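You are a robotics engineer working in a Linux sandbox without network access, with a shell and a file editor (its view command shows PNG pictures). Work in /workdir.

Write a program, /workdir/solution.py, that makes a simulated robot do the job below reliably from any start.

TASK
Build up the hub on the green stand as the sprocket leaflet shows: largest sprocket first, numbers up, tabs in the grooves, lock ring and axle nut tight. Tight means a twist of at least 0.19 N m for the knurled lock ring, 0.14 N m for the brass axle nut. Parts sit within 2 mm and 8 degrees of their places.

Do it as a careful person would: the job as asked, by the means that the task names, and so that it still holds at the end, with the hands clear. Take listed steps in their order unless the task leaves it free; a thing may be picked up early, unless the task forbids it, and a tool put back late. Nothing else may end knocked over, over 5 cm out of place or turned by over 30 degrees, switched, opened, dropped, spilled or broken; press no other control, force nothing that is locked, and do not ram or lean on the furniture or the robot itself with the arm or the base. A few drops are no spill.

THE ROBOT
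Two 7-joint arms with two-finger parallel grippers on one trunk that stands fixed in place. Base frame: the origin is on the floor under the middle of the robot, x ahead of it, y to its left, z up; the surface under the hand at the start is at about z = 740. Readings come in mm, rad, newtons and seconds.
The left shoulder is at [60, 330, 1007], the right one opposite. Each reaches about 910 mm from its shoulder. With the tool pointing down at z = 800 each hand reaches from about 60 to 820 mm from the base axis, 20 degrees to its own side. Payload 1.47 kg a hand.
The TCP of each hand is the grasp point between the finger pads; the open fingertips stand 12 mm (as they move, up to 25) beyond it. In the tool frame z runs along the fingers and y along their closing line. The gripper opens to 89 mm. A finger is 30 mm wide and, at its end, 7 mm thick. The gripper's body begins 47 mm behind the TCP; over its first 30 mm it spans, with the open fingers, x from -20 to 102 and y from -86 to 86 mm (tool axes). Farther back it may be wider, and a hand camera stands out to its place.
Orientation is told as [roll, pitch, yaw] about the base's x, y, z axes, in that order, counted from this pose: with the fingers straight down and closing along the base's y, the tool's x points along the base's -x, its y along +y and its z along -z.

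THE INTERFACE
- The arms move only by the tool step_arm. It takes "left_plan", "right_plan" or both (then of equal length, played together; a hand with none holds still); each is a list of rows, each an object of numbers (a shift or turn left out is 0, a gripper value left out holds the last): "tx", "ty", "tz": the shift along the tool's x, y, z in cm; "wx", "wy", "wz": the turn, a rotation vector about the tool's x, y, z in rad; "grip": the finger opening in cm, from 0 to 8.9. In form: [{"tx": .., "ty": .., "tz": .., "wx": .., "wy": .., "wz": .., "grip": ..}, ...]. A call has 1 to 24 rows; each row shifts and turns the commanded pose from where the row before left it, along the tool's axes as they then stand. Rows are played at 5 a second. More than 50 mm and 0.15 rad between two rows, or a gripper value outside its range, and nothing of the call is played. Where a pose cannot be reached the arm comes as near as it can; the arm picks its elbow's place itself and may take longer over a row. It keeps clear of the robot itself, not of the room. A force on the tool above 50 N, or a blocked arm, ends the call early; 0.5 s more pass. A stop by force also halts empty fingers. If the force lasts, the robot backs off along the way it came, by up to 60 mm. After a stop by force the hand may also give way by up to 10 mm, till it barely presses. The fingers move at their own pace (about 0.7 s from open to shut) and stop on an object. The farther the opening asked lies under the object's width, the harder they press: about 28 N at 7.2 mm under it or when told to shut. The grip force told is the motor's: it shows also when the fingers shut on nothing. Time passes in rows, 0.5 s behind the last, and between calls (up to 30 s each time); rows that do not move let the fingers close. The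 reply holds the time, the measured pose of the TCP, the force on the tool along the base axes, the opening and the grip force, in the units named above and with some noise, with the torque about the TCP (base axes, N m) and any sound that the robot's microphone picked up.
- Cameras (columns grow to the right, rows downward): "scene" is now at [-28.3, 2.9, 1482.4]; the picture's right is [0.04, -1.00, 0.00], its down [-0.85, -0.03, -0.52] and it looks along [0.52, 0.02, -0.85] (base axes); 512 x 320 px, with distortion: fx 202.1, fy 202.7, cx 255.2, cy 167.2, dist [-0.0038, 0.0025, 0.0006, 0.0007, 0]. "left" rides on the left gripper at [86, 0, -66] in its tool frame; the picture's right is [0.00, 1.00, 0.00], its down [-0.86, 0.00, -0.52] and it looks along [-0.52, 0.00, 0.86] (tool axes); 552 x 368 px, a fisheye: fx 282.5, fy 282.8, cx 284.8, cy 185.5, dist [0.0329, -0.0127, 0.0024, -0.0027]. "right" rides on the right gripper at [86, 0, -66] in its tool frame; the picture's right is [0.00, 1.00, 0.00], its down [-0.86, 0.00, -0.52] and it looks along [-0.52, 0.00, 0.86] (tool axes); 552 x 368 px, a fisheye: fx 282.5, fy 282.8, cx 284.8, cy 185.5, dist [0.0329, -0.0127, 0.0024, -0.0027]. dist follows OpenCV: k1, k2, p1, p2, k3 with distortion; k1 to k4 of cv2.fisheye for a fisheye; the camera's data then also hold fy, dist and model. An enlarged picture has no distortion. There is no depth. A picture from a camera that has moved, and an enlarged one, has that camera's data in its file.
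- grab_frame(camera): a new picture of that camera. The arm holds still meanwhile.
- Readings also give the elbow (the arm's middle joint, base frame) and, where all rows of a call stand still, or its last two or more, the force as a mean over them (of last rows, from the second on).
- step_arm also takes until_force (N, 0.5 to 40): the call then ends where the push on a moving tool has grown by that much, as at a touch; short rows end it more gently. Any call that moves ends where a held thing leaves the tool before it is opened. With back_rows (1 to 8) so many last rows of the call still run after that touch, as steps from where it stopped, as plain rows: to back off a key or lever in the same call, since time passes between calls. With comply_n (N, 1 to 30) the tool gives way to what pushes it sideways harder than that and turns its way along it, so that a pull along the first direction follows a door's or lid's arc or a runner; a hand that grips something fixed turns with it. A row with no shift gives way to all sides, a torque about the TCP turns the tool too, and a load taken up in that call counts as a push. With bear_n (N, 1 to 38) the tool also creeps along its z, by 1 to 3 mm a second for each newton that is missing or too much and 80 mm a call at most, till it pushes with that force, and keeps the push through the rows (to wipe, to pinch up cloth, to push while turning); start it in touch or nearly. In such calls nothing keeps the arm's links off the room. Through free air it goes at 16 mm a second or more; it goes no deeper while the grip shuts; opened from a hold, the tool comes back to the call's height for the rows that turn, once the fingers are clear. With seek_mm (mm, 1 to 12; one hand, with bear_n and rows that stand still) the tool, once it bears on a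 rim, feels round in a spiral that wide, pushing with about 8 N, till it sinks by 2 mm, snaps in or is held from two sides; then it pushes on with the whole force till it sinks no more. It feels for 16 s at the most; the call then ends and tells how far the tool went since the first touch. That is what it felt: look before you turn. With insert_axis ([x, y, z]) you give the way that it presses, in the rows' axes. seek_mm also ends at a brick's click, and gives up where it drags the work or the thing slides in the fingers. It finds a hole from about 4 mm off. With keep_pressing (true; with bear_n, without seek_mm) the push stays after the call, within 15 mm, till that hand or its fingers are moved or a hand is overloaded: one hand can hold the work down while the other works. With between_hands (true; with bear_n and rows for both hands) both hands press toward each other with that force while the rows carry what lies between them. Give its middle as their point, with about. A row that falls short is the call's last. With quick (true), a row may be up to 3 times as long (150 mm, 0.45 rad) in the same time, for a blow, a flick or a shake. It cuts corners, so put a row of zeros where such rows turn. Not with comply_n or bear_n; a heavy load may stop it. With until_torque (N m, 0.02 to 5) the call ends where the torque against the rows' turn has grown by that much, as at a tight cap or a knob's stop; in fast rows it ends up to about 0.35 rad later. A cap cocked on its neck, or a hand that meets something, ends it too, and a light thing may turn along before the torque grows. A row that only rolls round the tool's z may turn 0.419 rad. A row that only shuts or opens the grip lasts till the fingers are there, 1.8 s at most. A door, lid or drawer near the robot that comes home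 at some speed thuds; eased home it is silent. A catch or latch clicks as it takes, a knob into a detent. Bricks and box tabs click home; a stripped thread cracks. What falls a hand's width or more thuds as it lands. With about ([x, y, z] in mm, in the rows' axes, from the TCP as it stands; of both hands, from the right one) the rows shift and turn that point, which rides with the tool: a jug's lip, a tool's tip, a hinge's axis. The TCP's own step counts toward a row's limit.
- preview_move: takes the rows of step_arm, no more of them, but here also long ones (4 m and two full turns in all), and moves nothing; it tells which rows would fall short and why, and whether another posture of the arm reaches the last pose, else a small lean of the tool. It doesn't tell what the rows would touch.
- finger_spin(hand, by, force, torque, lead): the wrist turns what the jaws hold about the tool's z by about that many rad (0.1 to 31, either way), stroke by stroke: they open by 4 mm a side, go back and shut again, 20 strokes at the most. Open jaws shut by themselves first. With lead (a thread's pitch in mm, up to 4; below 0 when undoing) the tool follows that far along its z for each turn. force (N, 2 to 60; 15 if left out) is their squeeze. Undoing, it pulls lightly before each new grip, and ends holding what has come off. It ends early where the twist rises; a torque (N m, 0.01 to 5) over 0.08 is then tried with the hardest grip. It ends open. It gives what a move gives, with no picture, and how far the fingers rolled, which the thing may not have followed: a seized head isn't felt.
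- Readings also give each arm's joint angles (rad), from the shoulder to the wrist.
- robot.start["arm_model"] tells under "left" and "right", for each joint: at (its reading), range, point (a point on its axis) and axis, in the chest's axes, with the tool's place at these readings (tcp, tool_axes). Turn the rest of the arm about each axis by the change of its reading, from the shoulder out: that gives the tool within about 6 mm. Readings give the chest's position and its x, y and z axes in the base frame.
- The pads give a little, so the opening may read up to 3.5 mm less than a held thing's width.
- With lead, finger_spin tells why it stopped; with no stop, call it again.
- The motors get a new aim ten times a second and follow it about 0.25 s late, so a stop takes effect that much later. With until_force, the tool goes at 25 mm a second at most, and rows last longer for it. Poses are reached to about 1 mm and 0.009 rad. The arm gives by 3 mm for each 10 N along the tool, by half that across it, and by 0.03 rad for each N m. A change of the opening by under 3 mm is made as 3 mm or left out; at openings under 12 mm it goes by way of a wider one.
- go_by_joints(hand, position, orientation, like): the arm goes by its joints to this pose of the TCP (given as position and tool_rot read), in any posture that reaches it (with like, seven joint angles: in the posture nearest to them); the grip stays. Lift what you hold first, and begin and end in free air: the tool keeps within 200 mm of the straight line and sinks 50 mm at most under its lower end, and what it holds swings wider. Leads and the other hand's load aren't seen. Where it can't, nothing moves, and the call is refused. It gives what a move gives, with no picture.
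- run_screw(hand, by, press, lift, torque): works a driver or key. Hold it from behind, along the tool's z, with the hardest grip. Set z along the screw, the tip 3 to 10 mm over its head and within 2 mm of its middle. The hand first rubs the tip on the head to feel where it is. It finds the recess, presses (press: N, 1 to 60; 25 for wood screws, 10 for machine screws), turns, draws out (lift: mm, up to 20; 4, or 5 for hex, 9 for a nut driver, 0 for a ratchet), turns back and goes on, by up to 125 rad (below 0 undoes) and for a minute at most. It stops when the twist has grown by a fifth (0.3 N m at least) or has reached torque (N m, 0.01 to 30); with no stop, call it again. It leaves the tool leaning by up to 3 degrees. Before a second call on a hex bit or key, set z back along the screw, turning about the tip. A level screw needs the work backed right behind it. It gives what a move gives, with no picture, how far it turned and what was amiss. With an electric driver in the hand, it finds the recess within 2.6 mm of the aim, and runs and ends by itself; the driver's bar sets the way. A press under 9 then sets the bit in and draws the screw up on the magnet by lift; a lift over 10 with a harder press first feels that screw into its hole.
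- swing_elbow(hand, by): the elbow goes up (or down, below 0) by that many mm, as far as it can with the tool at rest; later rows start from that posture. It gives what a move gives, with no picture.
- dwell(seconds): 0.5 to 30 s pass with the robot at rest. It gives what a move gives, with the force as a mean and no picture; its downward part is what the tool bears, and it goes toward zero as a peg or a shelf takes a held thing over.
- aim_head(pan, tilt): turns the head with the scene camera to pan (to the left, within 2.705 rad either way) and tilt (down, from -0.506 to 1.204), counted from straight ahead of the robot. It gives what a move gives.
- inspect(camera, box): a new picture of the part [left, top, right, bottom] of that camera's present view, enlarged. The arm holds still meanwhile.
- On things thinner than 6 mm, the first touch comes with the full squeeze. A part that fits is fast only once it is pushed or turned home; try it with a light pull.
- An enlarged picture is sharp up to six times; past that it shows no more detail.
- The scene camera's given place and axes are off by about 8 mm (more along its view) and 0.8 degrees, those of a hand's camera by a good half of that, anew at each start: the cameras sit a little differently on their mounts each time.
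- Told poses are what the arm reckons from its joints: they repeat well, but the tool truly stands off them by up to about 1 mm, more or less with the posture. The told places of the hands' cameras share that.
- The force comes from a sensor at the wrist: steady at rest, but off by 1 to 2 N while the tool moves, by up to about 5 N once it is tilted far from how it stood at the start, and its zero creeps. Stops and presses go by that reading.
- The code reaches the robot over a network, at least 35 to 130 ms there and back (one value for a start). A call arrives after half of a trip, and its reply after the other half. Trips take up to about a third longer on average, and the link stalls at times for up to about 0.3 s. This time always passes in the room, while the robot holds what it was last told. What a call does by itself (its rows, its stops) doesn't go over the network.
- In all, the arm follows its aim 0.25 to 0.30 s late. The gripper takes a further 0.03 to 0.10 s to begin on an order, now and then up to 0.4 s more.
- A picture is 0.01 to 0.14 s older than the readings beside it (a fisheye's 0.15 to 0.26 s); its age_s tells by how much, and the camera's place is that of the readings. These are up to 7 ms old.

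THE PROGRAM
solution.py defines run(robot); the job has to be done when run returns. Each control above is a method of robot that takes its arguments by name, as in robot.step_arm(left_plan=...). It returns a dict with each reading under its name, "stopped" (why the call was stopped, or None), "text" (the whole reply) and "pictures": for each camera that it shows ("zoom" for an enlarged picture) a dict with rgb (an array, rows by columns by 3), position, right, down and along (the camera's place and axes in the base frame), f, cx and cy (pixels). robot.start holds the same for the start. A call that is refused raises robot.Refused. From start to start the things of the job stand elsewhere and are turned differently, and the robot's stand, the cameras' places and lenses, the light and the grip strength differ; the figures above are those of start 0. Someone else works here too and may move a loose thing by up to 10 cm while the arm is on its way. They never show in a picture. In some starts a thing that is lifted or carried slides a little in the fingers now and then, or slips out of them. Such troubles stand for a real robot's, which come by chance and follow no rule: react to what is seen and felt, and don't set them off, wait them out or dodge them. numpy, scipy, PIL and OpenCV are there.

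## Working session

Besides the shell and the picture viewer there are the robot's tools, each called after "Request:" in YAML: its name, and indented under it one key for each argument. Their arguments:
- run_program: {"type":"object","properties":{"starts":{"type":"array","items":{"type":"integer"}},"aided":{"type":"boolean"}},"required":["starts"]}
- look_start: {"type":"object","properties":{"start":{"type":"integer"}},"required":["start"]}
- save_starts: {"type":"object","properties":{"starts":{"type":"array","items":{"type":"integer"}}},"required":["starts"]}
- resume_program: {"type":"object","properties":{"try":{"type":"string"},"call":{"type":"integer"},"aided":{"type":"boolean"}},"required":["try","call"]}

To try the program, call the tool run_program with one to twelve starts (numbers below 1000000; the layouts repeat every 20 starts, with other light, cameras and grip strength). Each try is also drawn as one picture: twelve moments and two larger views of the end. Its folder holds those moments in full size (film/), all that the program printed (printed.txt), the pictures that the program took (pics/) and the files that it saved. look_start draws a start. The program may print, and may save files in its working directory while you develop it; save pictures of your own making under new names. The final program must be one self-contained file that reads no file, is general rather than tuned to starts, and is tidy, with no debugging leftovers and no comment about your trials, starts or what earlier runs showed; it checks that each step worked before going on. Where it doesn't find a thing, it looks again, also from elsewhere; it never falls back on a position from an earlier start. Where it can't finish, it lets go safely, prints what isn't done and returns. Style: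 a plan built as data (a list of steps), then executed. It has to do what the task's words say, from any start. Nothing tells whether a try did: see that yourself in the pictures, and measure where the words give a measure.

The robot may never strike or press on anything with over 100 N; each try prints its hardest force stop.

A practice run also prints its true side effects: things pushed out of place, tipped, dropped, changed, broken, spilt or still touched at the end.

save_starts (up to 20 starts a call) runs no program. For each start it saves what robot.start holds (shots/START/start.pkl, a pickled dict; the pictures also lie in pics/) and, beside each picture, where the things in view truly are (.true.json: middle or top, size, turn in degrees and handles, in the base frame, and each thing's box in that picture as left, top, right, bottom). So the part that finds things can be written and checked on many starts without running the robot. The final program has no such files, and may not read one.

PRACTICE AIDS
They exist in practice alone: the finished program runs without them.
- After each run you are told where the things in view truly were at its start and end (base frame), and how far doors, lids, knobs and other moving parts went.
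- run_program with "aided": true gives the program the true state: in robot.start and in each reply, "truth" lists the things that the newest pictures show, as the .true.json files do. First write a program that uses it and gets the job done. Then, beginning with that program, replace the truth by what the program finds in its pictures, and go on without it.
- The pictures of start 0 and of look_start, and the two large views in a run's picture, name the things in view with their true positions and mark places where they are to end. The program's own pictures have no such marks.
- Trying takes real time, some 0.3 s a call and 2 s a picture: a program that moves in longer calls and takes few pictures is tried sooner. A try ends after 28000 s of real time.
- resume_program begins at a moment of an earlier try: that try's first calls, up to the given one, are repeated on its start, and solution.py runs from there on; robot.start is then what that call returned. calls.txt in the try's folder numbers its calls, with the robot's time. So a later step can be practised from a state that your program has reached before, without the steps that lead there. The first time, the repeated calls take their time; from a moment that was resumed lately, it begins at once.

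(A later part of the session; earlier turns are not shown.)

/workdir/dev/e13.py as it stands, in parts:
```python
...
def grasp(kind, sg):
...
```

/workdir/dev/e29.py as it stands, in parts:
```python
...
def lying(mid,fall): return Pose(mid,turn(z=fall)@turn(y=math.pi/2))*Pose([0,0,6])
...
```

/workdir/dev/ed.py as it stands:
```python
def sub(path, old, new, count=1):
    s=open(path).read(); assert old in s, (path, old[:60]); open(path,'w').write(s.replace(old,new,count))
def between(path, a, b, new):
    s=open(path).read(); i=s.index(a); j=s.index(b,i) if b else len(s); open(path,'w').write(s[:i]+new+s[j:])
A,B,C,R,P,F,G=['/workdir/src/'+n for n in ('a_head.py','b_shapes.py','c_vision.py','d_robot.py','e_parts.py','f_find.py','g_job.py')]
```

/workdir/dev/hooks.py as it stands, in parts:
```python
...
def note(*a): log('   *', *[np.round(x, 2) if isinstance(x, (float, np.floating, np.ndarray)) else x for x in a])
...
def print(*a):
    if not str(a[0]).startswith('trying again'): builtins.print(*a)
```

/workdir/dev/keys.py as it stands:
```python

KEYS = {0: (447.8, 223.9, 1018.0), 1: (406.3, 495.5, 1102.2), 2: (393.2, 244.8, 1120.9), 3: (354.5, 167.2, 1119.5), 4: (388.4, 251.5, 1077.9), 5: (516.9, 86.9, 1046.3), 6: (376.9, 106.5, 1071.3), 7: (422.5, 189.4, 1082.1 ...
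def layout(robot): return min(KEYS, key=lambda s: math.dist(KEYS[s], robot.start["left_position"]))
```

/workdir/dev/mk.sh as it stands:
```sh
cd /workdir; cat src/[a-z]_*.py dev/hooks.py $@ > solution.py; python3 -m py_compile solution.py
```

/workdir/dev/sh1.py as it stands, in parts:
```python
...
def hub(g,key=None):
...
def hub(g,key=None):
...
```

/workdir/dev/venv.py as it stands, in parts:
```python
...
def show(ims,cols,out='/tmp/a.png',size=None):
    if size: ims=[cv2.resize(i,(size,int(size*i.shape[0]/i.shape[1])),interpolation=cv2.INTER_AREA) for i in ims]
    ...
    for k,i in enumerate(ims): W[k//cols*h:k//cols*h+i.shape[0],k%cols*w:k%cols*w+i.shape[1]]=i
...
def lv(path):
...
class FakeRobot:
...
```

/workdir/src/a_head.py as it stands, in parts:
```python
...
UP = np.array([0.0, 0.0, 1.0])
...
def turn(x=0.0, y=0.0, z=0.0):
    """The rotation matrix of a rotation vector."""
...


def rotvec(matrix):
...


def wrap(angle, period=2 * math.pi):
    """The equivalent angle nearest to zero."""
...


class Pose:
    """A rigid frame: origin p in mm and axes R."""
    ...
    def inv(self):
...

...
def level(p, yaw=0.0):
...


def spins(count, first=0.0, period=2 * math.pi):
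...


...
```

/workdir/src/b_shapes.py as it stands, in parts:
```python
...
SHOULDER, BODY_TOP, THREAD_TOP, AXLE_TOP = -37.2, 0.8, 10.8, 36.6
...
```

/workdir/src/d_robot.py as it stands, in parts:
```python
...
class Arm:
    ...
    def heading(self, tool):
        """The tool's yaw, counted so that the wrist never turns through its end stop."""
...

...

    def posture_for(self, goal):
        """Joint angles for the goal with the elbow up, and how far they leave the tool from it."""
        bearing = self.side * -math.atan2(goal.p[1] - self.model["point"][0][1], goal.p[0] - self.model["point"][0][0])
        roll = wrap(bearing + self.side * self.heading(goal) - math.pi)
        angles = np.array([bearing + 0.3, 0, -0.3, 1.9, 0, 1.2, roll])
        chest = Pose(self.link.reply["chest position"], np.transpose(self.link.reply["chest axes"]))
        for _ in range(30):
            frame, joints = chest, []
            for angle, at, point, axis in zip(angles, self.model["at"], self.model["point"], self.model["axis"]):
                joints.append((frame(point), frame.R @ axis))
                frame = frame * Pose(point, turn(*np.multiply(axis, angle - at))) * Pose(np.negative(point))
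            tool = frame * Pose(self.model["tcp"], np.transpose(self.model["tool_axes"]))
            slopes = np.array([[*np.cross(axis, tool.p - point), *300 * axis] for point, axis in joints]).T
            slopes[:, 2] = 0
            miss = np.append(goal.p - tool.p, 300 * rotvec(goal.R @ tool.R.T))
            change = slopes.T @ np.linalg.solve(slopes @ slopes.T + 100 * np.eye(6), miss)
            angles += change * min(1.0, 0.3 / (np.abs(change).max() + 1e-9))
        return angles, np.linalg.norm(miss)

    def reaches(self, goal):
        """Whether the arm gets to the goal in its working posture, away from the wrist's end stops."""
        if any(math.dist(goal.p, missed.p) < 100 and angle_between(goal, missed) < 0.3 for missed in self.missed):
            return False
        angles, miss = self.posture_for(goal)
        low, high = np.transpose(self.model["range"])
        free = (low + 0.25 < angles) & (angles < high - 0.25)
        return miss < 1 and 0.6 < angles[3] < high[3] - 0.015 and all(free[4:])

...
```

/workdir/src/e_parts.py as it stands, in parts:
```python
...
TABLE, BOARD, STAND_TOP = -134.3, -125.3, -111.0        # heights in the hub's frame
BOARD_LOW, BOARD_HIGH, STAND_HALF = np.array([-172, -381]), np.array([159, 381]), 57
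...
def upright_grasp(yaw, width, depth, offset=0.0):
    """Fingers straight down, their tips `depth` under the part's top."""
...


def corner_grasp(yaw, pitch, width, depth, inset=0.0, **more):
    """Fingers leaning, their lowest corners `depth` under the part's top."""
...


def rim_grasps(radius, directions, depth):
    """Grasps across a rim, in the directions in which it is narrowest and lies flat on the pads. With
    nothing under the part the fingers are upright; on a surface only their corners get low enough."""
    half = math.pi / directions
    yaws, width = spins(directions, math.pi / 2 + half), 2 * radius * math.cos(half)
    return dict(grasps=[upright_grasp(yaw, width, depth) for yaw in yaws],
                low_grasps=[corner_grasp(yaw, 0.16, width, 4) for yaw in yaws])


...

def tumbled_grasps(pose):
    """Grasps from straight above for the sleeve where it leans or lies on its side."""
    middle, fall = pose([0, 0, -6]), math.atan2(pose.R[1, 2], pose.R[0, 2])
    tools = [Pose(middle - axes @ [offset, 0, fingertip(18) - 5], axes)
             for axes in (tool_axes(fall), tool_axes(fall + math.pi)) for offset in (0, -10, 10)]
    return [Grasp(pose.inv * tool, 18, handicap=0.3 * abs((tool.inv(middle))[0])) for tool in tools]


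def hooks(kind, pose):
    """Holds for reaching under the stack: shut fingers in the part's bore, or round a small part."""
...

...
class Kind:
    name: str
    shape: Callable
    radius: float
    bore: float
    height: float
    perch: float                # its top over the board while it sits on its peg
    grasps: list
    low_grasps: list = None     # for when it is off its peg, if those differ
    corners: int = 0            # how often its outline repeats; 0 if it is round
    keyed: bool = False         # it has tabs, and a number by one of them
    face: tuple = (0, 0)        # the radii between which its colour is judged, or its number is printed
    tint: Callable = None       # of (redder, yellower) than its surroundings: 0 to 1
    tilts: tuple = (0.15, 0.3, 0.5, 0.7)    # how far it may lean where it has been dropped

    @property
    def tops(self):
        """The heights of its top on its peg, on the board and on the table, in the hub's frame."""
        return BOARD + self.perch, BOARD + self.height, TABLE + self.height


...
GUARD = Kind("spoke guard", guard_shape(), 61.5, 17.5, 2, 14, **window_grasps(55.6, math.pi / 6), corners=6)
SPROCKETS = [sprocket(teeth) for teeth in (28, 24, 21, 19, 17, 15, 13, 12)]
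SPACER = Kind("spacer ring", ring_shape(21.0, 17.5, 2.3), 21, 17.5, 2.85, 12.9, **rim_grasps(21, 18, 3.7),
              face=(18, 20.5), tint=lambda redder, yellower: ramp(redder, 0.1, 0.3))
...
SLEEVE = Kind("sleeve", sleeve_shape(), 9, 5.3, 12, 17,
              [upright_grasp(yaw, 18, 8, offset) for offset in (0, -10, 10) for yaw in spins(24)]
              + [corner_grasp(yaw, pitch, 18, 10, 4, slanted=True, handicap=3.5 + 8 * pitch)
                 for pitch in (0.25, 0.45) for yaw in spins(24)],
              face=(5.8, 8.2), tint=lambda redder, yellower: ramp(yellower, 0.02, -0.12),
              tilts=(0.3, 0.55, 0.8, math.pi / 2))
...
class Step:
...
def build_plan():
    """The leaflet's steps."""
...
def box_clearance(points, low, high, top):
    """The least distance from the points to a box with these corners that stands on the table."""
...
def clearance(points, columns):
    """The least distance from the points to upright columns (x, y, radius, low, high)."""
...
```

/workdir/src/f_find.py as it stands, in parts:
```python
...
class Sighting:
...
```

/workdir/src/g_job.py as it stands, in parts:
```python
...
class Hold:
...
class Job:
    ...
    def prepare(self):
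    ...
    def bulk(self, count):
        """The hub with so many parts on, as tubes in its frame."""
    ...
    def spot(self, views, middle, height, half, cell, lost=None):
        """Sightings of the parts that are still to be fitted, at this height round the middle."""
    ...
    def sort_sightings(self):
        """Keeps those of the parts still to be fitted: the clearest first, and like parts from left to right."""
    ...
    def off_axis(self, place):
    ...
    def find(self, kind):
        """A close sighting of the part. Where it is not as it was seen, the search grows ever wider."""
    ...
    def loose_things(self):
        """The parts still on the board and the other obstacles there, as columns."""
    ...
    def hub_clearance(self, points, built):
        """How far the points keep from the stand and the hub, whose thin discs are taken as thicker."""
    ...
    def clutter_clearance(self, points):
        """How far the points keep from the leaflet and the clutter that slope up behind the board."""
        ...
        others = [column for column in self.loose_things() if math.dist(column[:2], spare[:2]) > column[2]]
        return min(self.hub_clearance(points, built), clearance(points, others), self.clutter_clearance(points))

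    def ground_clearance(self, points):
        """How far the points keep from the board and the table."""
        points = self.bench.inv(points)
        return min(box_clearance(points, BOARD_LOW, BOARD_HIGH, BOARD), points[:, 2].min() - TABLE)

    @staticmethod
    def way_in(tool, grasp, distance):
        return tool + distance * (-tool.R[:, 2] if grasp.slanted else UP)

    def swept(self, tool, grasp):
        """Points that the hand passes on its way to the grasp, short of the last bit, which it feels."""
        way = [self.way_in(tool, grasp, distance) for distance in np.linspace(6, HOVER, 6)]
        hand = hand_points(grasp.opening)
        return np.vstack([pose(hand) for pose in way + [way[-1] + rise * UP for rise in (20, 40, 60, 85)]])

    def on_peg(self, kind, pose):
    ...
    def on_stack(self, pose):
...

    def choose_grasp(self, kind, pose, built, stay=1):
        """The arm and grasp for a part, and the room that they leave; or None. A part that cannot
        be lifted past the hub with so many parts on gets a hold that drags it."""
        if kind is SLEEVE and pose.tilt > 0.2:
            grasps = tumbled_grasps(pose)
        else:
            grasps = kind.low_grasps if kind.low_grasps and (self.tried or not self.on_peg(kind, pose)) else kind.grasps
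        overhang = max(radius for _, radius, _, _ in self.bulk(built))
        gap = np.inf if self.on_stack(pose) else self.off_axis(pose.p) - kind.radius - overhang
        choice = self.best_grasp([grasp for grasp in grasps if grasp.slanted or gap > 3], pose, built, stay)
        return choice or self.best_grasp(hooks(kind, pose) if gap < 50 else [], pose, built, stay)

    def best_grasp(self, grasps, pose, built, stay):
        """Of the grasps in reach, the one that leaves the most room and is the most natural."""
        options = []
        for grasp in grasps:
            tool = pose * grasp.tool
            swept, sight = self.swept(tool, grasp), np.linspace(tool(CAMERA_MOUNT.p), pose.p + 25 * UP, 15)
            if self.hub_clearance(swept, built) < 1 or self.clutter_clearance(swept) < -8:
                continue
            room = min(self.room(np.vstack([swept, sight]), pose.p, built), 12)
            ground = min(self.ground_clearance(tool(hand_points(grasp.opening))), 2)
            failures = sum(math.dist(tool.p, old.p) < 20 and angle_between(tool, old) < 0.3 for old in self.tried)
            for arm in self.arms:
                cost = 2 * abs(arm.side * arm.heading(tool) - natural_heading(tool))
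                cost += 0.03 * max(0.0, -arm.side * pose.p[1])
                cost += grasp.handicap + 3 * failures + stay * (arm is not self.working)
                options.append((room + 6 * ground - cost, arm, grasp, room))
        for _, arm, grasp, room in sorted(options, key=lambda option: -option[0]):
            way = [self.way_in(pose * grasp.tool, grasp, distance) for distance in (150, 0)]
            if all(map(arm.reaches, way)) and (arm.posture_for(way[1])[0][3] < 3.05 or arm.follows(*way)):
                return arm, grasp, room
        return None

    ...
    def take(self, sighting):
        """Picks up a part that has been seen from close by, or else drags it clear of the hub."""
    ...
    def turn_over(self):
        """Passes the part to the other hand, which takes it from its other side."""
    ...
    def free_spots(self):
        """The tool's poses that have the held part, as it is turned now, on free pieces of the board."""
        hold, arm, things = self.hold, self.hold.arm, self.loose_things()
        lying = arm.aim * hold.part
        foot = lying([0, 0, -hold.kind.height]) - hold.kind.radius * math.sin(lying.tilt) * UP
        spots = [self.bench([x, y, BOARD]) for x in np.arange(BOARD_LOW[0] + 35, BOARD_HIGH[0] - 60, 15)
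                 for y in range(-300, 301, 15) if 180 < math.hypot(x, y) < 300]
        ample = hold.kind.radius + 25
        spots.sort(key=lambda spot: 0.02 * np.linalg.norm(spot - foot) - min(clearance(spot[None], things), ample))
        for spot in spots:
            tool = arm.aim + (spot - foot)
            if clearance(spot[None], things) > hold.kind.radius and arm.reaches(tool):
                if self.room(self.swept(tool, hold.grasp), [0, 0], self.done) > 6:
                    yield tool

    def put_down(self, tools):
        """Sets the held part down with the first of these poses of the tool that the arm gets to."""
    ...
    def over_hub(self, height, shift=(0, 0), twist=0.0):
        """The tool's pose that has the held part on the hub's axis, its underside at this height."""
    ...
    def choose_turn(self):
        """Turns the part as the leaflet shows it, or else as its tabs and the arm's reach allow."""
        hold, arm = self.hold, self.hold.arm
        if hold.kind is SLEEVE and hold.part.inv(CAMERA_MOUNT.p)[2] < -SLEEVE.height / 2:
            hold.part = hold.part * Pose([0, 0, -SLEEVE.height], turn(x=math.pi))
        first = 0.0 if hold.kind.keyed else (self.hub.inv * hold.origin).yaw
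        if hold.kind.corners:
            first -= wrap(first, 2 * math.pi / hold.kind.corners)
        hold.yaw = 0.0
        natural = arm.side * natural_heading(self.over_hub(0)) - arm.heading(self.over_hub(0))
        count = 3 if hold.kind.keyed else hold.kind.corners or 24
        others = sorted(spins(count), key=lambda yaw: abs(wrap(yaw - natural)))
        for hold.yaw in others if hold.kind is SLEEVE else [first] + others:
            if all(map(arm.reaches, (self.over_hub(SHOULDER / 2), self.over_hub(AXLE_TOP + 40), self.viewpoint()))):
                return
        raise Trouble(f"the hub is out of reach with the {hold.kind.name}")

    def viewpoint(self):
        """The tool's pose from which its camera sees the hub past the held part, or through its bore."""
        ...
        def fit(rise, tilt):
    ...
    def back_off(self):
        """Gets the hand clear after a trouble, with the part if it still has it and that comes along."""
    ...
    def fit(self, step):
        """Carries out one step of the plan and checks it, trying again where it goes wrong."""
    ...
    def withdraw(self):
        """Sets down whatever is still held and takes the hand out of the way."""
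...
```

```bash
cd /workdir; cp -r src bak/src10; cat > /tmp/e.py <<'E'
exec(open('/workdir/dev/ed.py').read())
between(P,'def rim_grasps(','def tumbled_grasps(','''def flat_grasps(yaws, width):
    """The fingertips are rounded and ride over a sheet that lies on the board. Only where the fingers
    lean far do the corners of their flat pads get down to its edge."""
    return [corner_grasp(yaw, 0.95, width, 4, 2.8) for yaw in yaws]


def rim_grasps(radius, directions, depth):
    """Grasps across a rim, in the directions in which it is narrowest and lies flat on the pads."""
    half = math.pi / directions
    yaws, width = spins(directions, math.pi / 2 + half), 2 * radius * math.cos(half)
    return dict(grasps=[upright_grasp(yaw, width, depth) for yaw in yaws],
                low_grasps=[corner_grasp(yaw, 0.16, width, 4) for yaw in yaws], flat_grasps=flat_grasps(yaws, width))


def window_grasps(width, first):
    """Grasps by the middle, through two windows, for what is wider than the jaws."""
    yaws = spins(6, first)
    return dict(grasps=[corner_grasp(yaw, math.pi / 4, width, 7) for yaw in yaws],
                low_grasps=[corner_grasp(yaw, 0.38, width, 4, 1) for yaw in yaws], flat_grasps=flat_grasps(yaws, width))


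''')
sub(P,'''    low_grasps: list = None     # for when it is off its peg, if those differ
''','''    low_grasps: list = None     # for when it is off its peg, if those differ
    flat_grasps: list = None    # for when it lies flat
''')
between(R,'    def posture_for(','    def reaches(','''    def chain(self, angles):
        """The joints' places and axes at these angles, and the tool's pose."""
        frame, joints = Pose(self.link.reply["chest position"], np.transpose(self.link.reply["chest axes"])), []
        for angle, at, point, axis in zip(angles, self.model["at"], self.model["point"], self.model["axis"]):
            joints.append((frame(point), frame.R @ axis))
            frame = frame * Pose(point, turn(*np.multiply(axis, angle - at))) * Pose(np.negative(point))
        return joints, frame * Pose(self.model["tcp"], np.transpose(self.model["tool_axes"]))

    def posture_for(self, goal):
        """Joint angles for the goal with the elbow up, and how far they leave the tool from it."""
        bearing = self.side * -math.atan2(goal.p[1] - self.model["point"][0][1], goal.p[0] - self.model["point"][0][0])
        roll = wrap(bearing + self.side * self.heading(goal) - math.pi)
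        angles = np.array([bearing + 0.3, 0, -0.3, 1.9, 0, 1.2, roll])
        for _ in range(30):
            joints, tool = self.chain(angles)
            slopes = np.array([[*np.cross(axis, tool.p - point), *300 * axis] for point, axis in joints]).T
            slopes[:, 2] = 0
            miss = np.append(goal.p - tool.p, 300 * rotvec(goal.R @ tool.R.T))
            change = slopes.T @ np.linalg.solve(slopes @ slopes.T + 100 * np.eye(6), miss)
            angles += change * min(1.0, 0.3 / (np.abs(change).max() + 1e-9))
        return angles, np.linalg.norm(miss)

    def forearm(self, goal):
        """Points along the middle of the wrist and the forearm with the tool at the goal."""
        (elbow, _), (wrist, _) = self.chain(self.posture_for(goal)[0])[0][3:5]
        return np.vstack([np.linspace(goal([0, 0, -230]), wrist, 4), np.linspace(wrist, elbow, 10)])

''')
sub(G,'''    @staticmethod
    def way_in(''','''    def gets_to(self, arm, *tools):
        """Whether the arm reaches these poses with its wrist and forearm clear of the hub and the clutter."""
        if not all(map(arm.reaches, tools)):
            return False
        points = np.vstack([arm.forearm(tool) for tool in tools])
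        return min(self.hub_clearance(points, len(self.plan)), self.clutter_clearance(points)) > 60

    @staticmethod
    def way_in(''')
between(G,'    def choose_grasp(','    def best_grasp(','''    def grasp_sets(self, kind, pose):
        """The sets of grasps for a part as it lies, in the order of preference."""
        if kind is SLEEVE and pose.tilt > 0.2:
            return [tumbled_grasps(pose)]
        if not kind.low_grasps or (self.on_peg(kind, pose) and not self.tried):
            return [kind.grasps]
        flat = pose.p[2] < self.hub.p[2] + BOARD + kind.height + 3 and pose.tilt < 0.1
        if flat or len(self.tried) % 3 == 2:
            return [kind.flat_grasps, kind.low_grasps]
        return [kind.low_grasps, kind.flat_grasps]

    def choose_grasp(self, kind, pose, built, stay=1):
        """The arm and grasp for a part, and the room that they leave; or None. A part that cannot
        be lifted past the hub with so many parts on gets a hold that drags it."""
        overhang = max(radius for _, radius, _, _ in self.bulk(built))
        gap = np.inf if self.on_stack(pose) else self.off_axis(pose.p) - kind.radius - overhang
        sets = [[grasp for grasp in grasps if grasp.slanted or gap > 3] for grasps in self.grasp_sets(kind, pose)]
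        choices = (self.best_grasp(grasps, pose, built, stay) for grasps in sets + [hooks(kind, pose)] * (gap < 50))
        return next(filter(None, choices), None)

''')
sub(G,"if all(map(arm.reaches, way)) and","if self.gets_to(arm, *way) and")
sub(G,"if clearance(spot[None], things) > hold.kind.radius and arm.reaches(tool):","if clearance(spot[None], things) > hold.kind.radius and self.gets_to(arm, tool):")
sub(G,"if all(map(arm.reaches, (self.over_hub(SHOULDER / 2), self.over_hub(AXLE_TOP + 40), self.viewpoint()))):","if self.gets_to(arm, self.over_hub(SHOULDER / 2), self.over_hub(AXLE_TOP + 40), self.viewpoint()):")
E
python3 /tmp/e.py; sed -i 's/\[hooks(kind, pose)\] \* (gap < 50)/[hooks(kind, pose) if gap < 50 else []]/' src/g_job.py; python3 - <<'E'
exec(open('/workdir/dev/ed.py').read())
sub(G,'''        choices = (self.best_grasp(grasps, pose, built, stay) for grasps in sets + [hooks(kind, pose) if gap < 50 else []])
        return next(filter(None, choices), None)
''','''        sets.append(hooks(kind, pose) if gap < 50 else [])
        return next(filter(None, (self.best_grasp(grasps, pose, built, stay) for grasps in sets)), None)
''')
E
cat > /tmp/chk.py <<'E'
exec(open('/workdir/dev/venv.py').read())
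REL={'spoke':(68,317),'28':(72,167),'24':(75,-293),'21':(-90,312),'19':(85,-163),'17':(-55,186),'15':(-15,-144),'13':(-138,6),'12':(-32,-239)}
SP=[(-148,228),(-142,158),(-142,88),(-142,-76),(-135,-143),(-132,-211),(-120,-279)]
def mk(hx,hy,done=0):
    job=Job(FakeRobot(0),build_plan()); job.hub=job.bench=level([hx,hy,874.]); job.hubs={a:job.hub for a in job.arms}; sp=list(SP); poses=[]
    for k,st in enumerate(job.plan[:16]):
        xy=sp.pop(0) if st.kind is SPACER else REL[st.kind.name.split()[0].split('-')[0]]
        pose=job.hub*level([*xy,st.kind.tops[0]]); poses.append(pose)
        if k>=done: job.sightings.append(Sighting(st.kind,pose,0.9))
        else: job.obstacles.append((*pose.p[:2],min(st.kind.radius,24),0,pose.p[2]))
    job.done=done
    return job,poses
if __name__=='__main__':
  for hx,hy in [(400,-47),(400,53),(450,-97),(450,3),(500,-97),(550,53)]:
    for k in (0,1,3,5,9,14):
        job,poses=mk(hx,hy,k); kind=job.plan[k].kind; out=[]
        for mode in (0,1):
            if mode: job.gets_to=lambda arm,*t: all(map(arm.reaches,t))
            job.arms[0].follows=job.arms[1].follows=lambda *a: True
            arm,g,room=job.choose_grasp(kind,poses[k],k); job.hold=Hold(arm,kind,g,g.tool.inv,poses[k],False); job.choose_turn()
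            out.append((arm.name,round(arm.heading(poses[k]*g.tool),2),round(job.hold.yaw,2))); job.hold=None
        pts=arm.forearm(poses[k]*g.tool)
        if out[0]!=out[1] or k<4: print(hx,hy,kind.name[:8],out[0]==out[1],out[1],round(job.hub_clearance(pts,19)),round(job.clutter_clearance(pts)))
E
python3 /tmp/chk.py
```

```text
400 -47 spoke gu True ('left', 1.57, 0.0) 362 201
400 -47 28-tooth True ('left', 1.05, 0.0) 247 140
400 -47 24-tooth True ('right', -1.05, 0.0) 324 137
400 53 spoke gu True ('left', 1.57, 0.0) 348 201
400 53 28-tooth True ('left', 1.05, 0.0) 242 140
400 53 24-tooth True ('right', -1.05, 0.0) 344 137
450 -97 spoke gu True ('left', 1.57, 0.0) 375 201
450 -97 28-tooth True ('left', 1.05, 0.0) 253 140
450 -97 24-tooth True ('right', -1.05, 0.0) 316 137
450 3 spoke gu True ('left', 1.57, 0.0) 348 201
450 3 28-tooth True ('left', 1.05, 0.0) 247 140
450 3 24-tooth True ('right', -1.05, 0.0) 330 137
500 -97 spoke gu True ('left', 1.57, 0.0) 369 201
500 -97 28-tooth True ('left', 1.05, 0.0) 256 140
500 -97 24-tooth True ('right', -1.05, 0.0) 306 137
550 53 spoke gu True ('left', 1.57, 0.0) 335 201
550 53 28-tooth True ('left', 1.05, 0.0) 252 140
550 53 24-tooth True ('right', -1.05, 0.0) 336 137
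```

```bash
cd /workdir; cat > /tmp/chk2.py <<'E'
src=open('/tmp/chk.py').read(); exec(src[:src.index("if __name__")])
rng=np.random.default_rng(0); import collections
for k in (0,1,3,5,7,9,11,15):
    c=collections.Counter(); rooms=[]; t0=time.time(); bad=[]
    for n in range(24):
        hx,hy=[(400,-47),(400,53),(450,-97),(450,3),(500,-97),(550,53)][n%6]
        job,poses=mk(hx,hy,k); kind=job.plan[k].kind; job.arms[0].follows=job.arms[1].follows=lambda *a: True
        job.obstacles.append((*poses[k].p[:2],24,0,poses[k].p[2])); job.sightings.pop(0); job.tried.append(poses[k])
        for _ in range(5000):
            p=job.hub([rng.uniform(-172,159),rng.normal(0,140),BOARD+2]); q=job.hub.inv(p)
            if abs(q[1])<381 and clearance(p[None],job.loose_things())>kind.radius-4 and box_clearance(q[None],-STAND_HALF,STAND_HALF,STAND_TOP)>kind.radius*.8: break
        pose=level(p,rng.uniform(0,6.28)); ch=job.choose_grasp(kind,pose,k)
        if not ch: c['none']+=1; bad.append(('none',q[:2].round())); continue
        arm,g,room=ch; t='hook' if g.drags else 'steep' if g.tool.R[2,2]>-0.6 else 'low'; c[t]+=1
        if t=='low': bad.append(('low',q[:2].round()))
        if t=='steep':
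            rooms.append(round(room)); job.hold=Hold(arm,kind,g,g.tool.inv,pose,False)
            try: job.choose_turn()
            except Trouble: c['nohub']+=1
    print(kind.name[:8],dict(c),sorted(rooms)[:6],bad,round(time.time()-t0))
E
python3 /tmp/chk2.py
```

```text
spoke gu {'steep': 20, 'low': 3, 'none': 1} [-7, -6, -4, -1, -1, 2] [('low', array([140.,  -2.])), ('low', array([145., -21.])), ('low', array([140.,  20.])), ('none', array([159.,  57.]))] 6
28-tooth {'hook': 13, 'steep': 8, 'none': 1, 'low': 2} [-7, -7, -6, 2, 2, 3] [('none', array([156., -84.])), ('low', array([147., -38.])), ('low', array([149., -76.]))] 17
24-tooth {'steep': 16, 'low': 4, 'hook': 4} [-7, -6, -5, -4, 2, 2] [('low', array([142., -52.])), ('low', array([153.,  20.])), ('low', array([151., -29.])), ('low', array([158.,  76.]))] 12
21-tooth {'low': 8, 'none': 1, 'steep': 14, 'hook': 1} [-4, -2, -2, -2, -2, -1] [('low', array([128., -38.])), ('none', array([158.,  93.])), ('low', array([127., -54.])), ('low', array([142.,  16.])), ('low', array([126.,  -9.])), ('low', array([154.,  71.])), ('low', array([128.,  33.])), ('low', array([137.,  57.])), ('low', array([146., -81.]))] 15
19-tooth {'steep': 20, 'low': 1, 'none': 1, 'hook': 2} [-7, -1, 1, 2, 3, 9] [('low', array([129., -47.])), ('none', array([ 149., -141.]))] 17
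17-tooth {'steep': 20, 'low': 3, 'hook': 1} [1, 2, 4, 5, 5, 6] [('low', array([150.,  -2.])), ('low', array([148.,  26.])), ('low', array([139.,  45.]))] 26
15-tooth {'steep': 22, 'hook': 1, 'low': 1} [-8, -3, -3, 3, 3, 4] [('low', array([141., -11.]))] 29
12-tooth {'steep': 22, 'hook': 2} [-4, -2, -1, 0, 4, 6] [] 28
```

```bash
cd /workdir; cat > dev/t16.py <<'E'

def lay_random(job, rng):
    hold = job.hold; kind, arm = hold.kind, hold.arm; lying = arm.aim * hold.part
    overhang = max(r for _, r, _, _ in job.bulk(job.done))
    for _ in range(4000):
        q = np.array([rng.uniform(-150, 125), rng.normal(0, 140), BOARD + kind.height]); p = job.bench(q)
        if abs(q[1]) > 340 or clearance((p - UP)[None], job.loose_things()) < kind.radius + 1: continue
        if box_clearance(q[None], -STAND_HALF, STAND_HALF, STAND_TOP) < kind.radius + 2 or job.off_axis(p) < kind.radius + overhang + 6: continue
        tool = level(p, lying.yaw + rng.uniform(-1.5, 1.5)) * hold.part.inv; swept = job.swept(tool, hold.grasp)
        if job.room(swept, [0, 0], job.done) > 3 and job.gets_to(arm, tool, tool + 150 * UP):
            note('LAY', kind.name, q, 'REV' * hold.reversed); job.put_down([tool]); return True
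    note('NOLAY')

def run(robot):
    L = layout(robot); rng = np.random.default_rng(L); t0 = _time.time()
    plan = build_plan()
    if L % 2 == 0:
        kinds, h, short = [GUARD] + SPROCKETS[:1] + [SPACER] + SPROCKETS[1:], SHOULDER, []
        for k in kinds: short.append(Step(k, BODY_TOP, h)); h += k.height
        count = len(short); plan = short + [s for s in plan if s.kind is SPACER][1:] + plan[-3:]
    else:
        kinds, h, short = SPROCKETS[::-1][:6], SHOULDER, []
        for k in kinds: short.append(Step(k, BODY_TOP, h)); h += k.height
        count = len(short); plan = short + [s for s in plan if s.kind not in kinds]
    job = Job(robot, plan); job.prepare()
    for step in plan[:count]:
        if _time.time() - t0 > 35 * 60: break
        note('=====', job.done, step.kind.name); job.tried.clear()
        try:
            job.take(job.find(step.kind))
            if step.kind.keyed and rng.random() < 0.25: job.turn_over()
            lay_random(job, rng)
        except Trouble as e:
            note('TROUBLE in harness', e); job.back_off()
        try: job.fit(step)
        except Trouble as e:
            note('GIVING UP', e); break
        job.done += 1; job.sort_sightings()
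    job.withdraw()
E
sh dev/mk.sh dev/keys.py dev/t16.py
```

```text
(no output)
```

Request:
run_program:
  starts: [0,7]
  aided: true

```text
start 0: the program ran to its end; ended at 686 s after 363 calls; force stops 0; side effects: none; picture: runs/051_start0/film.png
truly, at the start (base frame, mm): spoke guard middle [518.0, 270.0, 762.0], turned -90.0 degrees; twenty-eight-tooth sprocket middle [522.0, 120.0, 762.0], turned -90.0 degrees; spacer ring middle [302.0, 181.0, 760.0], turned -90.0 degrees; twenty-four-tooth sprocket middle [525.0, -340.0, 762.0], turned -90.0 degrees; spacer ring middle [308.0, 111.0, 760.0], turned -90.0 degrees; twenty-one-tooth sprocket middle [360.0, 265.0, 762.0], turned -90.0 degrees; spacer ring middle [308.0, 41.0, 760.0], turned -90.0 degrees; nineteen-tooth sprocket middle [535.0, -210.0, 762.0], turned -90.0 degrees; spacer ring middle [308.0, -123.0, 760.0], turned -90.0 degrees; seventeen-tooth sprocket middle [395.0, 139.0, 762.0], turned -90.0 degrees; spacer ring middle [315.0, -191.0, 760.0], turned -90.0 degrees; fifteen-tooth sprocket middle [435.0, -191.0, 762.0], turned -90.0 degrees; spacer ring middle [318.0, -259.0, 760.0], turned -90.0 degrees; thirteen-tooth sprocket middle [312.0, -41.0, 762.0], turned -90.0 degrees; spacer ring middle [330.0, -327.0, 760.0], turned -90.0 degrees; twelve-tooth sprocket middle [418.0, -286.0, 762.0], turned -90.0 degrees
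truly, at the end (base frame, mm): spoke guard middle [435.0, -40.0, 838.0], turned -90.0 degrees; twenty-eight-tooth sprocket middle [562.0, -3.0, 750.0], turned -31.0 degrees; spacer ring middle [302.0, 181.0, 760.0], turned -90.0 degrees; twenty-four-tooth sprocket middle [525.0, -340.0, 762.0], turned -90.0 degrees; spacer ring middle [308.0, 111.0, 760.0], turned -90.0 degrees; twenty-one-tooth sprocket middle [360.0, 265.0, 762.0], turned -90.0 degrees; spacer ring middle [308.0, 41.0, 760.0], turned -90.0 degrees; nineteen-tooth sprocket middle [535.0, -210.0, 762.0], turned -90.0 degrees; spacer ring middle [308.0, -123.0, 760.0], turned -90.0 degrees; seventeen-tooth sprocket middle [395.0, 139.0, 762.0], turned -90.0 degrees; spacer ring middle [315.0, -191.0, 760.0], turned -90.0 degrees; fifteen-tooth sprocket middle [435.0, -191.0, 762.0], turned -90.0 degrees; spacer ring middle [318.0, -259.0, 760.0], turned -90.0 degrees; thirteen-tooth sprocket middle [312.0, -41.0, 762.0], turned -90.0 degrees; spacer ring middle [330.0, -327.0, 760.0], turned -90.0 degrees; twelve-tooth sprocket middle [418.0, -286.0, 762.0], turned -90.0 degrees

start 7: the program ran to its end; ended at 198 s after 124 calls; force stops 0; side effects: none; picture: runs/051_start7/film.png
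truly, at the start (base frame, mm): spoke guard middle [518.0, 320.0, 762.0], turned -90.0 degrees; twenty-eight-tooth sprocket middle [522.0, 170.0, 762.0], turned -90.0 degrees; spacer ring middle [302.0, 231.0, 760.0], turned -90.0 degrees; twenty-four-tooth sprocket middle [525.0, -290.0, 762.0], turned -90.0 degrees; spacer ring middle [308.0, 161.0, 760.0], turned -90.0 degrees; twenty-one-tooth sprocket middle [360.0, 315.0, 762.0], turned -90.0 degrees; spacer ring middle [308.0, 91.0, 760.0], turned -90.0 degrees; nineteen-tooth sprocket middle [535.0, -160.0, 762.0], turned -90.0 degrees; spacer ring middle [308.0, -73.0, 760.0], turned -90.0 degrees; seventeen-tooth sprocket middle [395.0, 189.0, 762.0], turned -90.0 degrees; spacer ring middle [315.0, -141.0, 760.0], turned -90.0 degrees; fifteen-tooth sprocket middle [435.0, -141.0, 762.0], turned -90.0 degrees; spacer ring middle [318.0, -209.0, 760.0], turned -90.0 degrees; thirteen-tooth sprocket middle [312.0, 9.0, 762.0], turned -90.0 degrees; spacer ring middle [330.0, -277.0, 760.0], turned -90.0 degrees; twelve-tooth sprocket middle [418.0, -236.0, 762.0], turned -90.0 degrees
truly, at the end (base frame, mm): spoke guard middle [518.0, 320.0, 762.0], turned -90.0 degrees; twenty-eight-tooth sprocket middle [522.0, 170.0, 762.0], turned -90.0 degrees; spacer ring middle [302.0, 231.0, 760.0], turned -90.0 degrees; twenty-four-tooth sprocket middle [525.0, -290.0, 762.0], turned -90.0 degrees; spacer ring middle [308.0, 161.0, 760.0], turned -90.0 degrees; twenty-one-tooth sprocket middle [360.0, 315.0, 762.0], turned -90.0 degrees; spacer ring middle [308.0, 91.0, 760.0], turned -90.0 degrees; nineteen-tooth sprocket middle [535.0, -160.0, 762.0], turned -90.0 degrees; spacer ring middle [308.0,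 -73.0, 760.0], turned -90.0 degrees; seventeen-tooth sprocket middle [395.0, 189.0, 762.0], turned -90.0 degrees; spacer ring middle [315.0, -141.0, 760.0], turned -90.0 degrees; fifteen-tooth sprocket middle [435.0, -141.0, 762.0], turned -90.0 degrees; spacer ring middle [318.0, -209.0, 760.0], turned -90.0 degrees; thirteen-tooth sprocket middle [312.0, 9.0, 762.0], turned -90.0 degrees; spacer ring middle [330.0, -277.0, 760.0], turned -90.0 degrees; twelve-tooth sprocket middle [437.0, 11.0, 875.0], turned -103.0 degrees
```

```bash
cd /workdir; for s in 0 7; do echo; grep "\* \(=====\|LAY\|NOLAY\|grasp\|closed\|held\|TROUBLE\|seat\|GIVING\|behind\|hook\|UNFOLD\)" runs/051_start$s/log.txt | cut -c6-110 | sed 's/  */ /g'; done
```

```text
===== 0 spoke guard
grasp left 1.57 [-10.05 0. 16.7 ] 36.27 
closed 0.11 0.4 [-0.3 -0.2 0.4]
LAY spoke guard [ 121.31 30.19 -123.3 ] 
grasp left 2.06 [-10.12 -0. 21.6 ] 6.93 
closed 0.97 -1.5 [-1.5 0.7 5.5]
held [-0.14 -0.13 0.25] [-0.05 0.09 -0.2 ] 0.84
seat spoke guard [-0. -0.46 -0.34] 0.23 -0.34 0.85
===== 1 28-tooth sprocket
grasp left 1.05 [-10.05 -0. 18.06] 38.52 
closed 0.4 -0.6 [-1.1 0.3 3. ]
behind [0.09 0.01 0.22] 0.86 0.67 True
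closed -1.07 -0.6 [-2. -0.6 0.6]
LAY 28-tooth sprocket [ 124.93 41.73 -123.3 ] REV
grasp left 1.89 [-10.12 0. 22.97] 5.62 REVERSED
closed 1.44 -2.2 [-0.3 1.7 5.1]
TROUBLE the 28-tooth sprocket slipped out
grasp left 1.94 [-10.12 0. 22.97] 5.77 REVERSED
closed 1.36 -1.9 [-0.5 0.7 3.4]
TROUBLE the 28-tooth sprocket slipped out
grasp left 1.99 [-10.12 0. 22.97] 6.04 REVERSED
closed 1.76 -2.5 [1. 1.8 3.6]
TROUBLE the 28-tooth sprocket slipped out
grasp right -1.11 [-10.12 0. 22.97] -3.82 REVERSED
TROUBLE the fingers do not get down to the 28-tooth sprocket
grasp right -1.11 [-10.12 0. 22.97] -5.07 REVERSED
TROUBLE the fingers do not get down to the 28-tooth sprocket
grasp right -1.11 [-10.12 0. 22.97] -5.19 REVERSED
TROUBLE the fingers do not get down to the 28-tooth sprocket
grasp right -1.11 [-10.12 0. 22.97] -5.12 REVERSED
TROUBLE the fingers do not get down to the 28-tooth sprocket
grasp right -1.12 [-10.12 0. 22.97] -5.26 REVERSED
TROUBLE the fingers do not get down to the 28-tooth sprocket
grasp right -1.12 [-10.12 0. 22.97] -5.32 REVERSED
closed 2.92 -8.3 [-0.9 -0.7 3.5]
TROUBLE the fingers did not close on the 28-tooth sprocket as they should
grasp left 1.99 [-10.12 0. 22.97] -5.25 REVERSED
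closed 1.49 -2.2 [-0.3 1.3 4.8]
TROUBLE the 28-tooth sprocket slipped out
grasp right -4.24 [-10.12 0. 22.97] -5.31 REVERSED
closed 1.31 -2.2 [0.1 0.1 3.9]
TROUBLE the 28-tooth sprocket slipped out
grasp right -1.06 [-10.12 0. 22.97] -6.66 REVERSED
TROUBLE the fingers do not get down to the 28-tooth sprocket
grasp right -1.06 [-10.12 0. 22.97] -7.83 REVERSED
TROUBLE the fingers do not get down to the 28-tooth sprocket
grasp right -1.06 [-10.12 0. 22.97] -7.91 REVERSED
TROUBLE the fingers do not get down to the 28-tooth sprocket
GIVING UP the 28-tooth sprocket did not get home

===== 0 12-tooth sprocket
grasp right -1.4 [ 0. 0. 17.94] 28.25 
closed -0.29 0.44 [-0.4 -0.4 0. ]
LAY 12-tooth sprocket [ 90.23 8.42 -123.3 ] 
grasp left 0.96 [-10.12 0. 22.09] 3.48 
closed 1.39 -2.56 [-0.7 2.2 4.3]
held [ 1.18 -0.39 2.95] [-0.25 1.21 -0.73] 0.46
TROUBLE the 12-tooth sprocket slipped out
seat 12-tooth sprocket [ 0.37 -1.89 37.37] 11.16 113.72 0.92
seat 12-tooth sprocket [ 0.27 -2.16 38.05] 10.67 113.88 0.89
grasp left 1.64 [-14.36 -0. 18.19] 12.89 
closed 0.14 0.84 [-0.7 0.8 -0.1]
held [-6.15 -0.09 1.39] [-0.5 2.76 0.59] 0.35
TROUBLE the 12-tooth sprocket is not seen in the fingers
held [-4.97 0.02 0.32] [-0.74 3.61 -0.09] 0.33
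TROUBLE the 12-tooth sprocket is not seen in the fingers
TROUBLE there is no free place for the 12-tooth sprocket
TROUBLE there is no free place for the 12-tooth sprocket
TROUBLE there is no free place for the 12-tooth sprocket
TROUBLE there is no free place for the 12-tooth sprocket
TROUBLE there is no free place for the 12-tooth sprocket
TROUBLE there is no free place for the 12-tooth sprocket
TROUBLE there is no free place for the 12-tooth sprocket
TROUBLE there is no free place for the 12-tooth sprocket
TROUBLE there is no free place for the 12-tooth sprocket
TROUBLE there is no free place for the 12-tooth sprocket
TROUBLE there is no free place for the 12-tooth sprocket
GIVING UP the 12-tooth sprocket did not get home
```

```bash
cd /workdir; grep -n "\* held\|\* again" -B3 runs/051_start7/log.txt | grep -v "^--" | cut -c1-120 | tail -24; ls runs/051_start7/*.pkl | tail -8; cat > /tmp/v.py <<'E'
exec(open('/workdir/dev/venv.py').read())
fs=sorted(glob.glob('/workdir/runs/051_start7/v*.pkl'))[-10:]
fs2=sorted(glob.glob('/workdir/runs/051_start0/v*.pkl'))
show([lv(f).rgb for f in fs]+[lv(f).rgb for f in fs2[-2:]],4,size=330)
E
python3 /tmp/v.py
```

```text
35-#48 t=62.0 step r n=13  p[417.9, -235.5, 845.9] r[0.002, 0.0, -1.396] F[0.2, 0.2, -0.3] T[-0.03, 0.04, 0.0] w=58.9 gf
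36-   * grasp right -1.4 [ 0.    0.   17.94] 28.25 
37-#49 t=64.6 step r n=4 {'until_force': 8} p[417.4, -235.5, 806.2] r[0.002, 0.0, -1.396] F[-0.3, 0.0, 0.0] T[0.0, -0.04
38:   * again [ 417.31 -235.74  762.94] -0.0 0.0 0.68 0.9
54-#68 t=99.7 step l n=4  p[534.3, 29.2, 837.9] r[-0.002, 0.949, 0.96] F[-0.1, 0.8, -0.7] T[-0.1, 0.05, 0.06] w=58.9 gf=
55-   * grasp left 0.96 [-10.12   0.    22.09] 3.48 
56-#69 t=102.3 step l n=4 {'until_force': 8} p[534.3, 29.4, 798.2] r[-0.007, 0.958, 0.955] F[-0.3, 0.6, 0.0] T[-0.03, -0
57:   * again [527.65  20.1  751.03] 0.96 0.0 0.86 0.85
62-#74 t=109.4 step l n=5 {'until_force': 12} p[534.2, 29.5, 782.9] r[-0.001, 0.951, 0.958] F[-0.1, 1.0, -0.1] T[-0.05, 
63-#75 t=110.8 step l n=4  p[534.3, 30.1, 837.2] r[-0.001, 0.951, 0.958] F[-0.1, 0.7, -0.7] T[-0.08, 0.04, 0.06] w=50.2 
64-#77 t=114.5 step l n=15  p[447.3, 10.8, 946.7] r[0.002, 0.949, -0.002] F[-0.4, 0.4, -0.4] T[0.03, 0.0, 0.06] w=50.2 g
65:   * held [ 1.18 -0.39  2.95] [-0.25  1.21 -0.73] 0.46
76-#90 t=144.8 step l n=4  p[437.7, -6.4, 960.1] r[0.063, -0.019, 1.641] F[-0.3, 1.0, -0.2] T[-0.15, -0.04, 0.0] w=58.9 
77-   * grasp left 1.64 [-14.36  -0.    18.19] 12.89 
78-#91 t=147.4 step l n=4 {'until_force': 8} p[437.7, -6.6, 920.2] r[0.063, -0.019, 1.639] F[-0.5, 0.6, -0.2] T[-0.08, -
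79:   * again [435.71   8.3  876.68] 1.99 0.19 0.71 0.75
84-#96 t=154.1 step l n=5 {'until_force': 12} p[438.1, -6.5, 904.7] r[0.063, -0.019, 1.639] F[-0.5, 0.5, -0.2] T[-0.06, 
85-#97 t=155.5 step l n=4  p[437.7, -6.6, 960.1] r[0.063, -0.019, 1.639] F[-0.3, 0.2, -0.3] T[-0.03, -0.04, 0.01] w=51.7
86-#99 t=157.7 step l n=7  p[432.4, 29.2, 943.3] r[0.004, 0.162, 1.745] F[-0.2, 0.5, -0.2] T[-0.07, -0.02, 0.0] w=51.7 g
87:   * held [-6.15 -0.09  1.39] [-0.5   2.76  0.59] 0.35
88-   * TROUBLE the 12-tooth sprocket is not seen in the fingers
89-#101 t=159.1 step l n=3 {'until_force': 12} p[431.8, 29.3, 957.9] r[0.004, 0.162, 1.745] F[-0.1, 1.0, 0.3] T[-0.13, 0
90-#103 t=160.7 step l n=4  p[431.9, 29.4, 943.7] r[0.004, 0.162, 1.745] F[0.0, 1.2, 0.2] T[-0.18, 0.01, -0.01] w=51.7 g
91:   * held [-4.97  0.02  0.32] [-0.74  3.61 -0.09] 0.33
runs/051_start7/v070.pkl
runs/051_start7/v078.pkl
runs/051_start7/v079.pkl
runs/051_start7/v085.pkl
runs/051_start7/v088.pkl
runs/051_start7/v092.pkl
runs/051_start7/v100.pkl
runs/051_start7/v104.pkl
```

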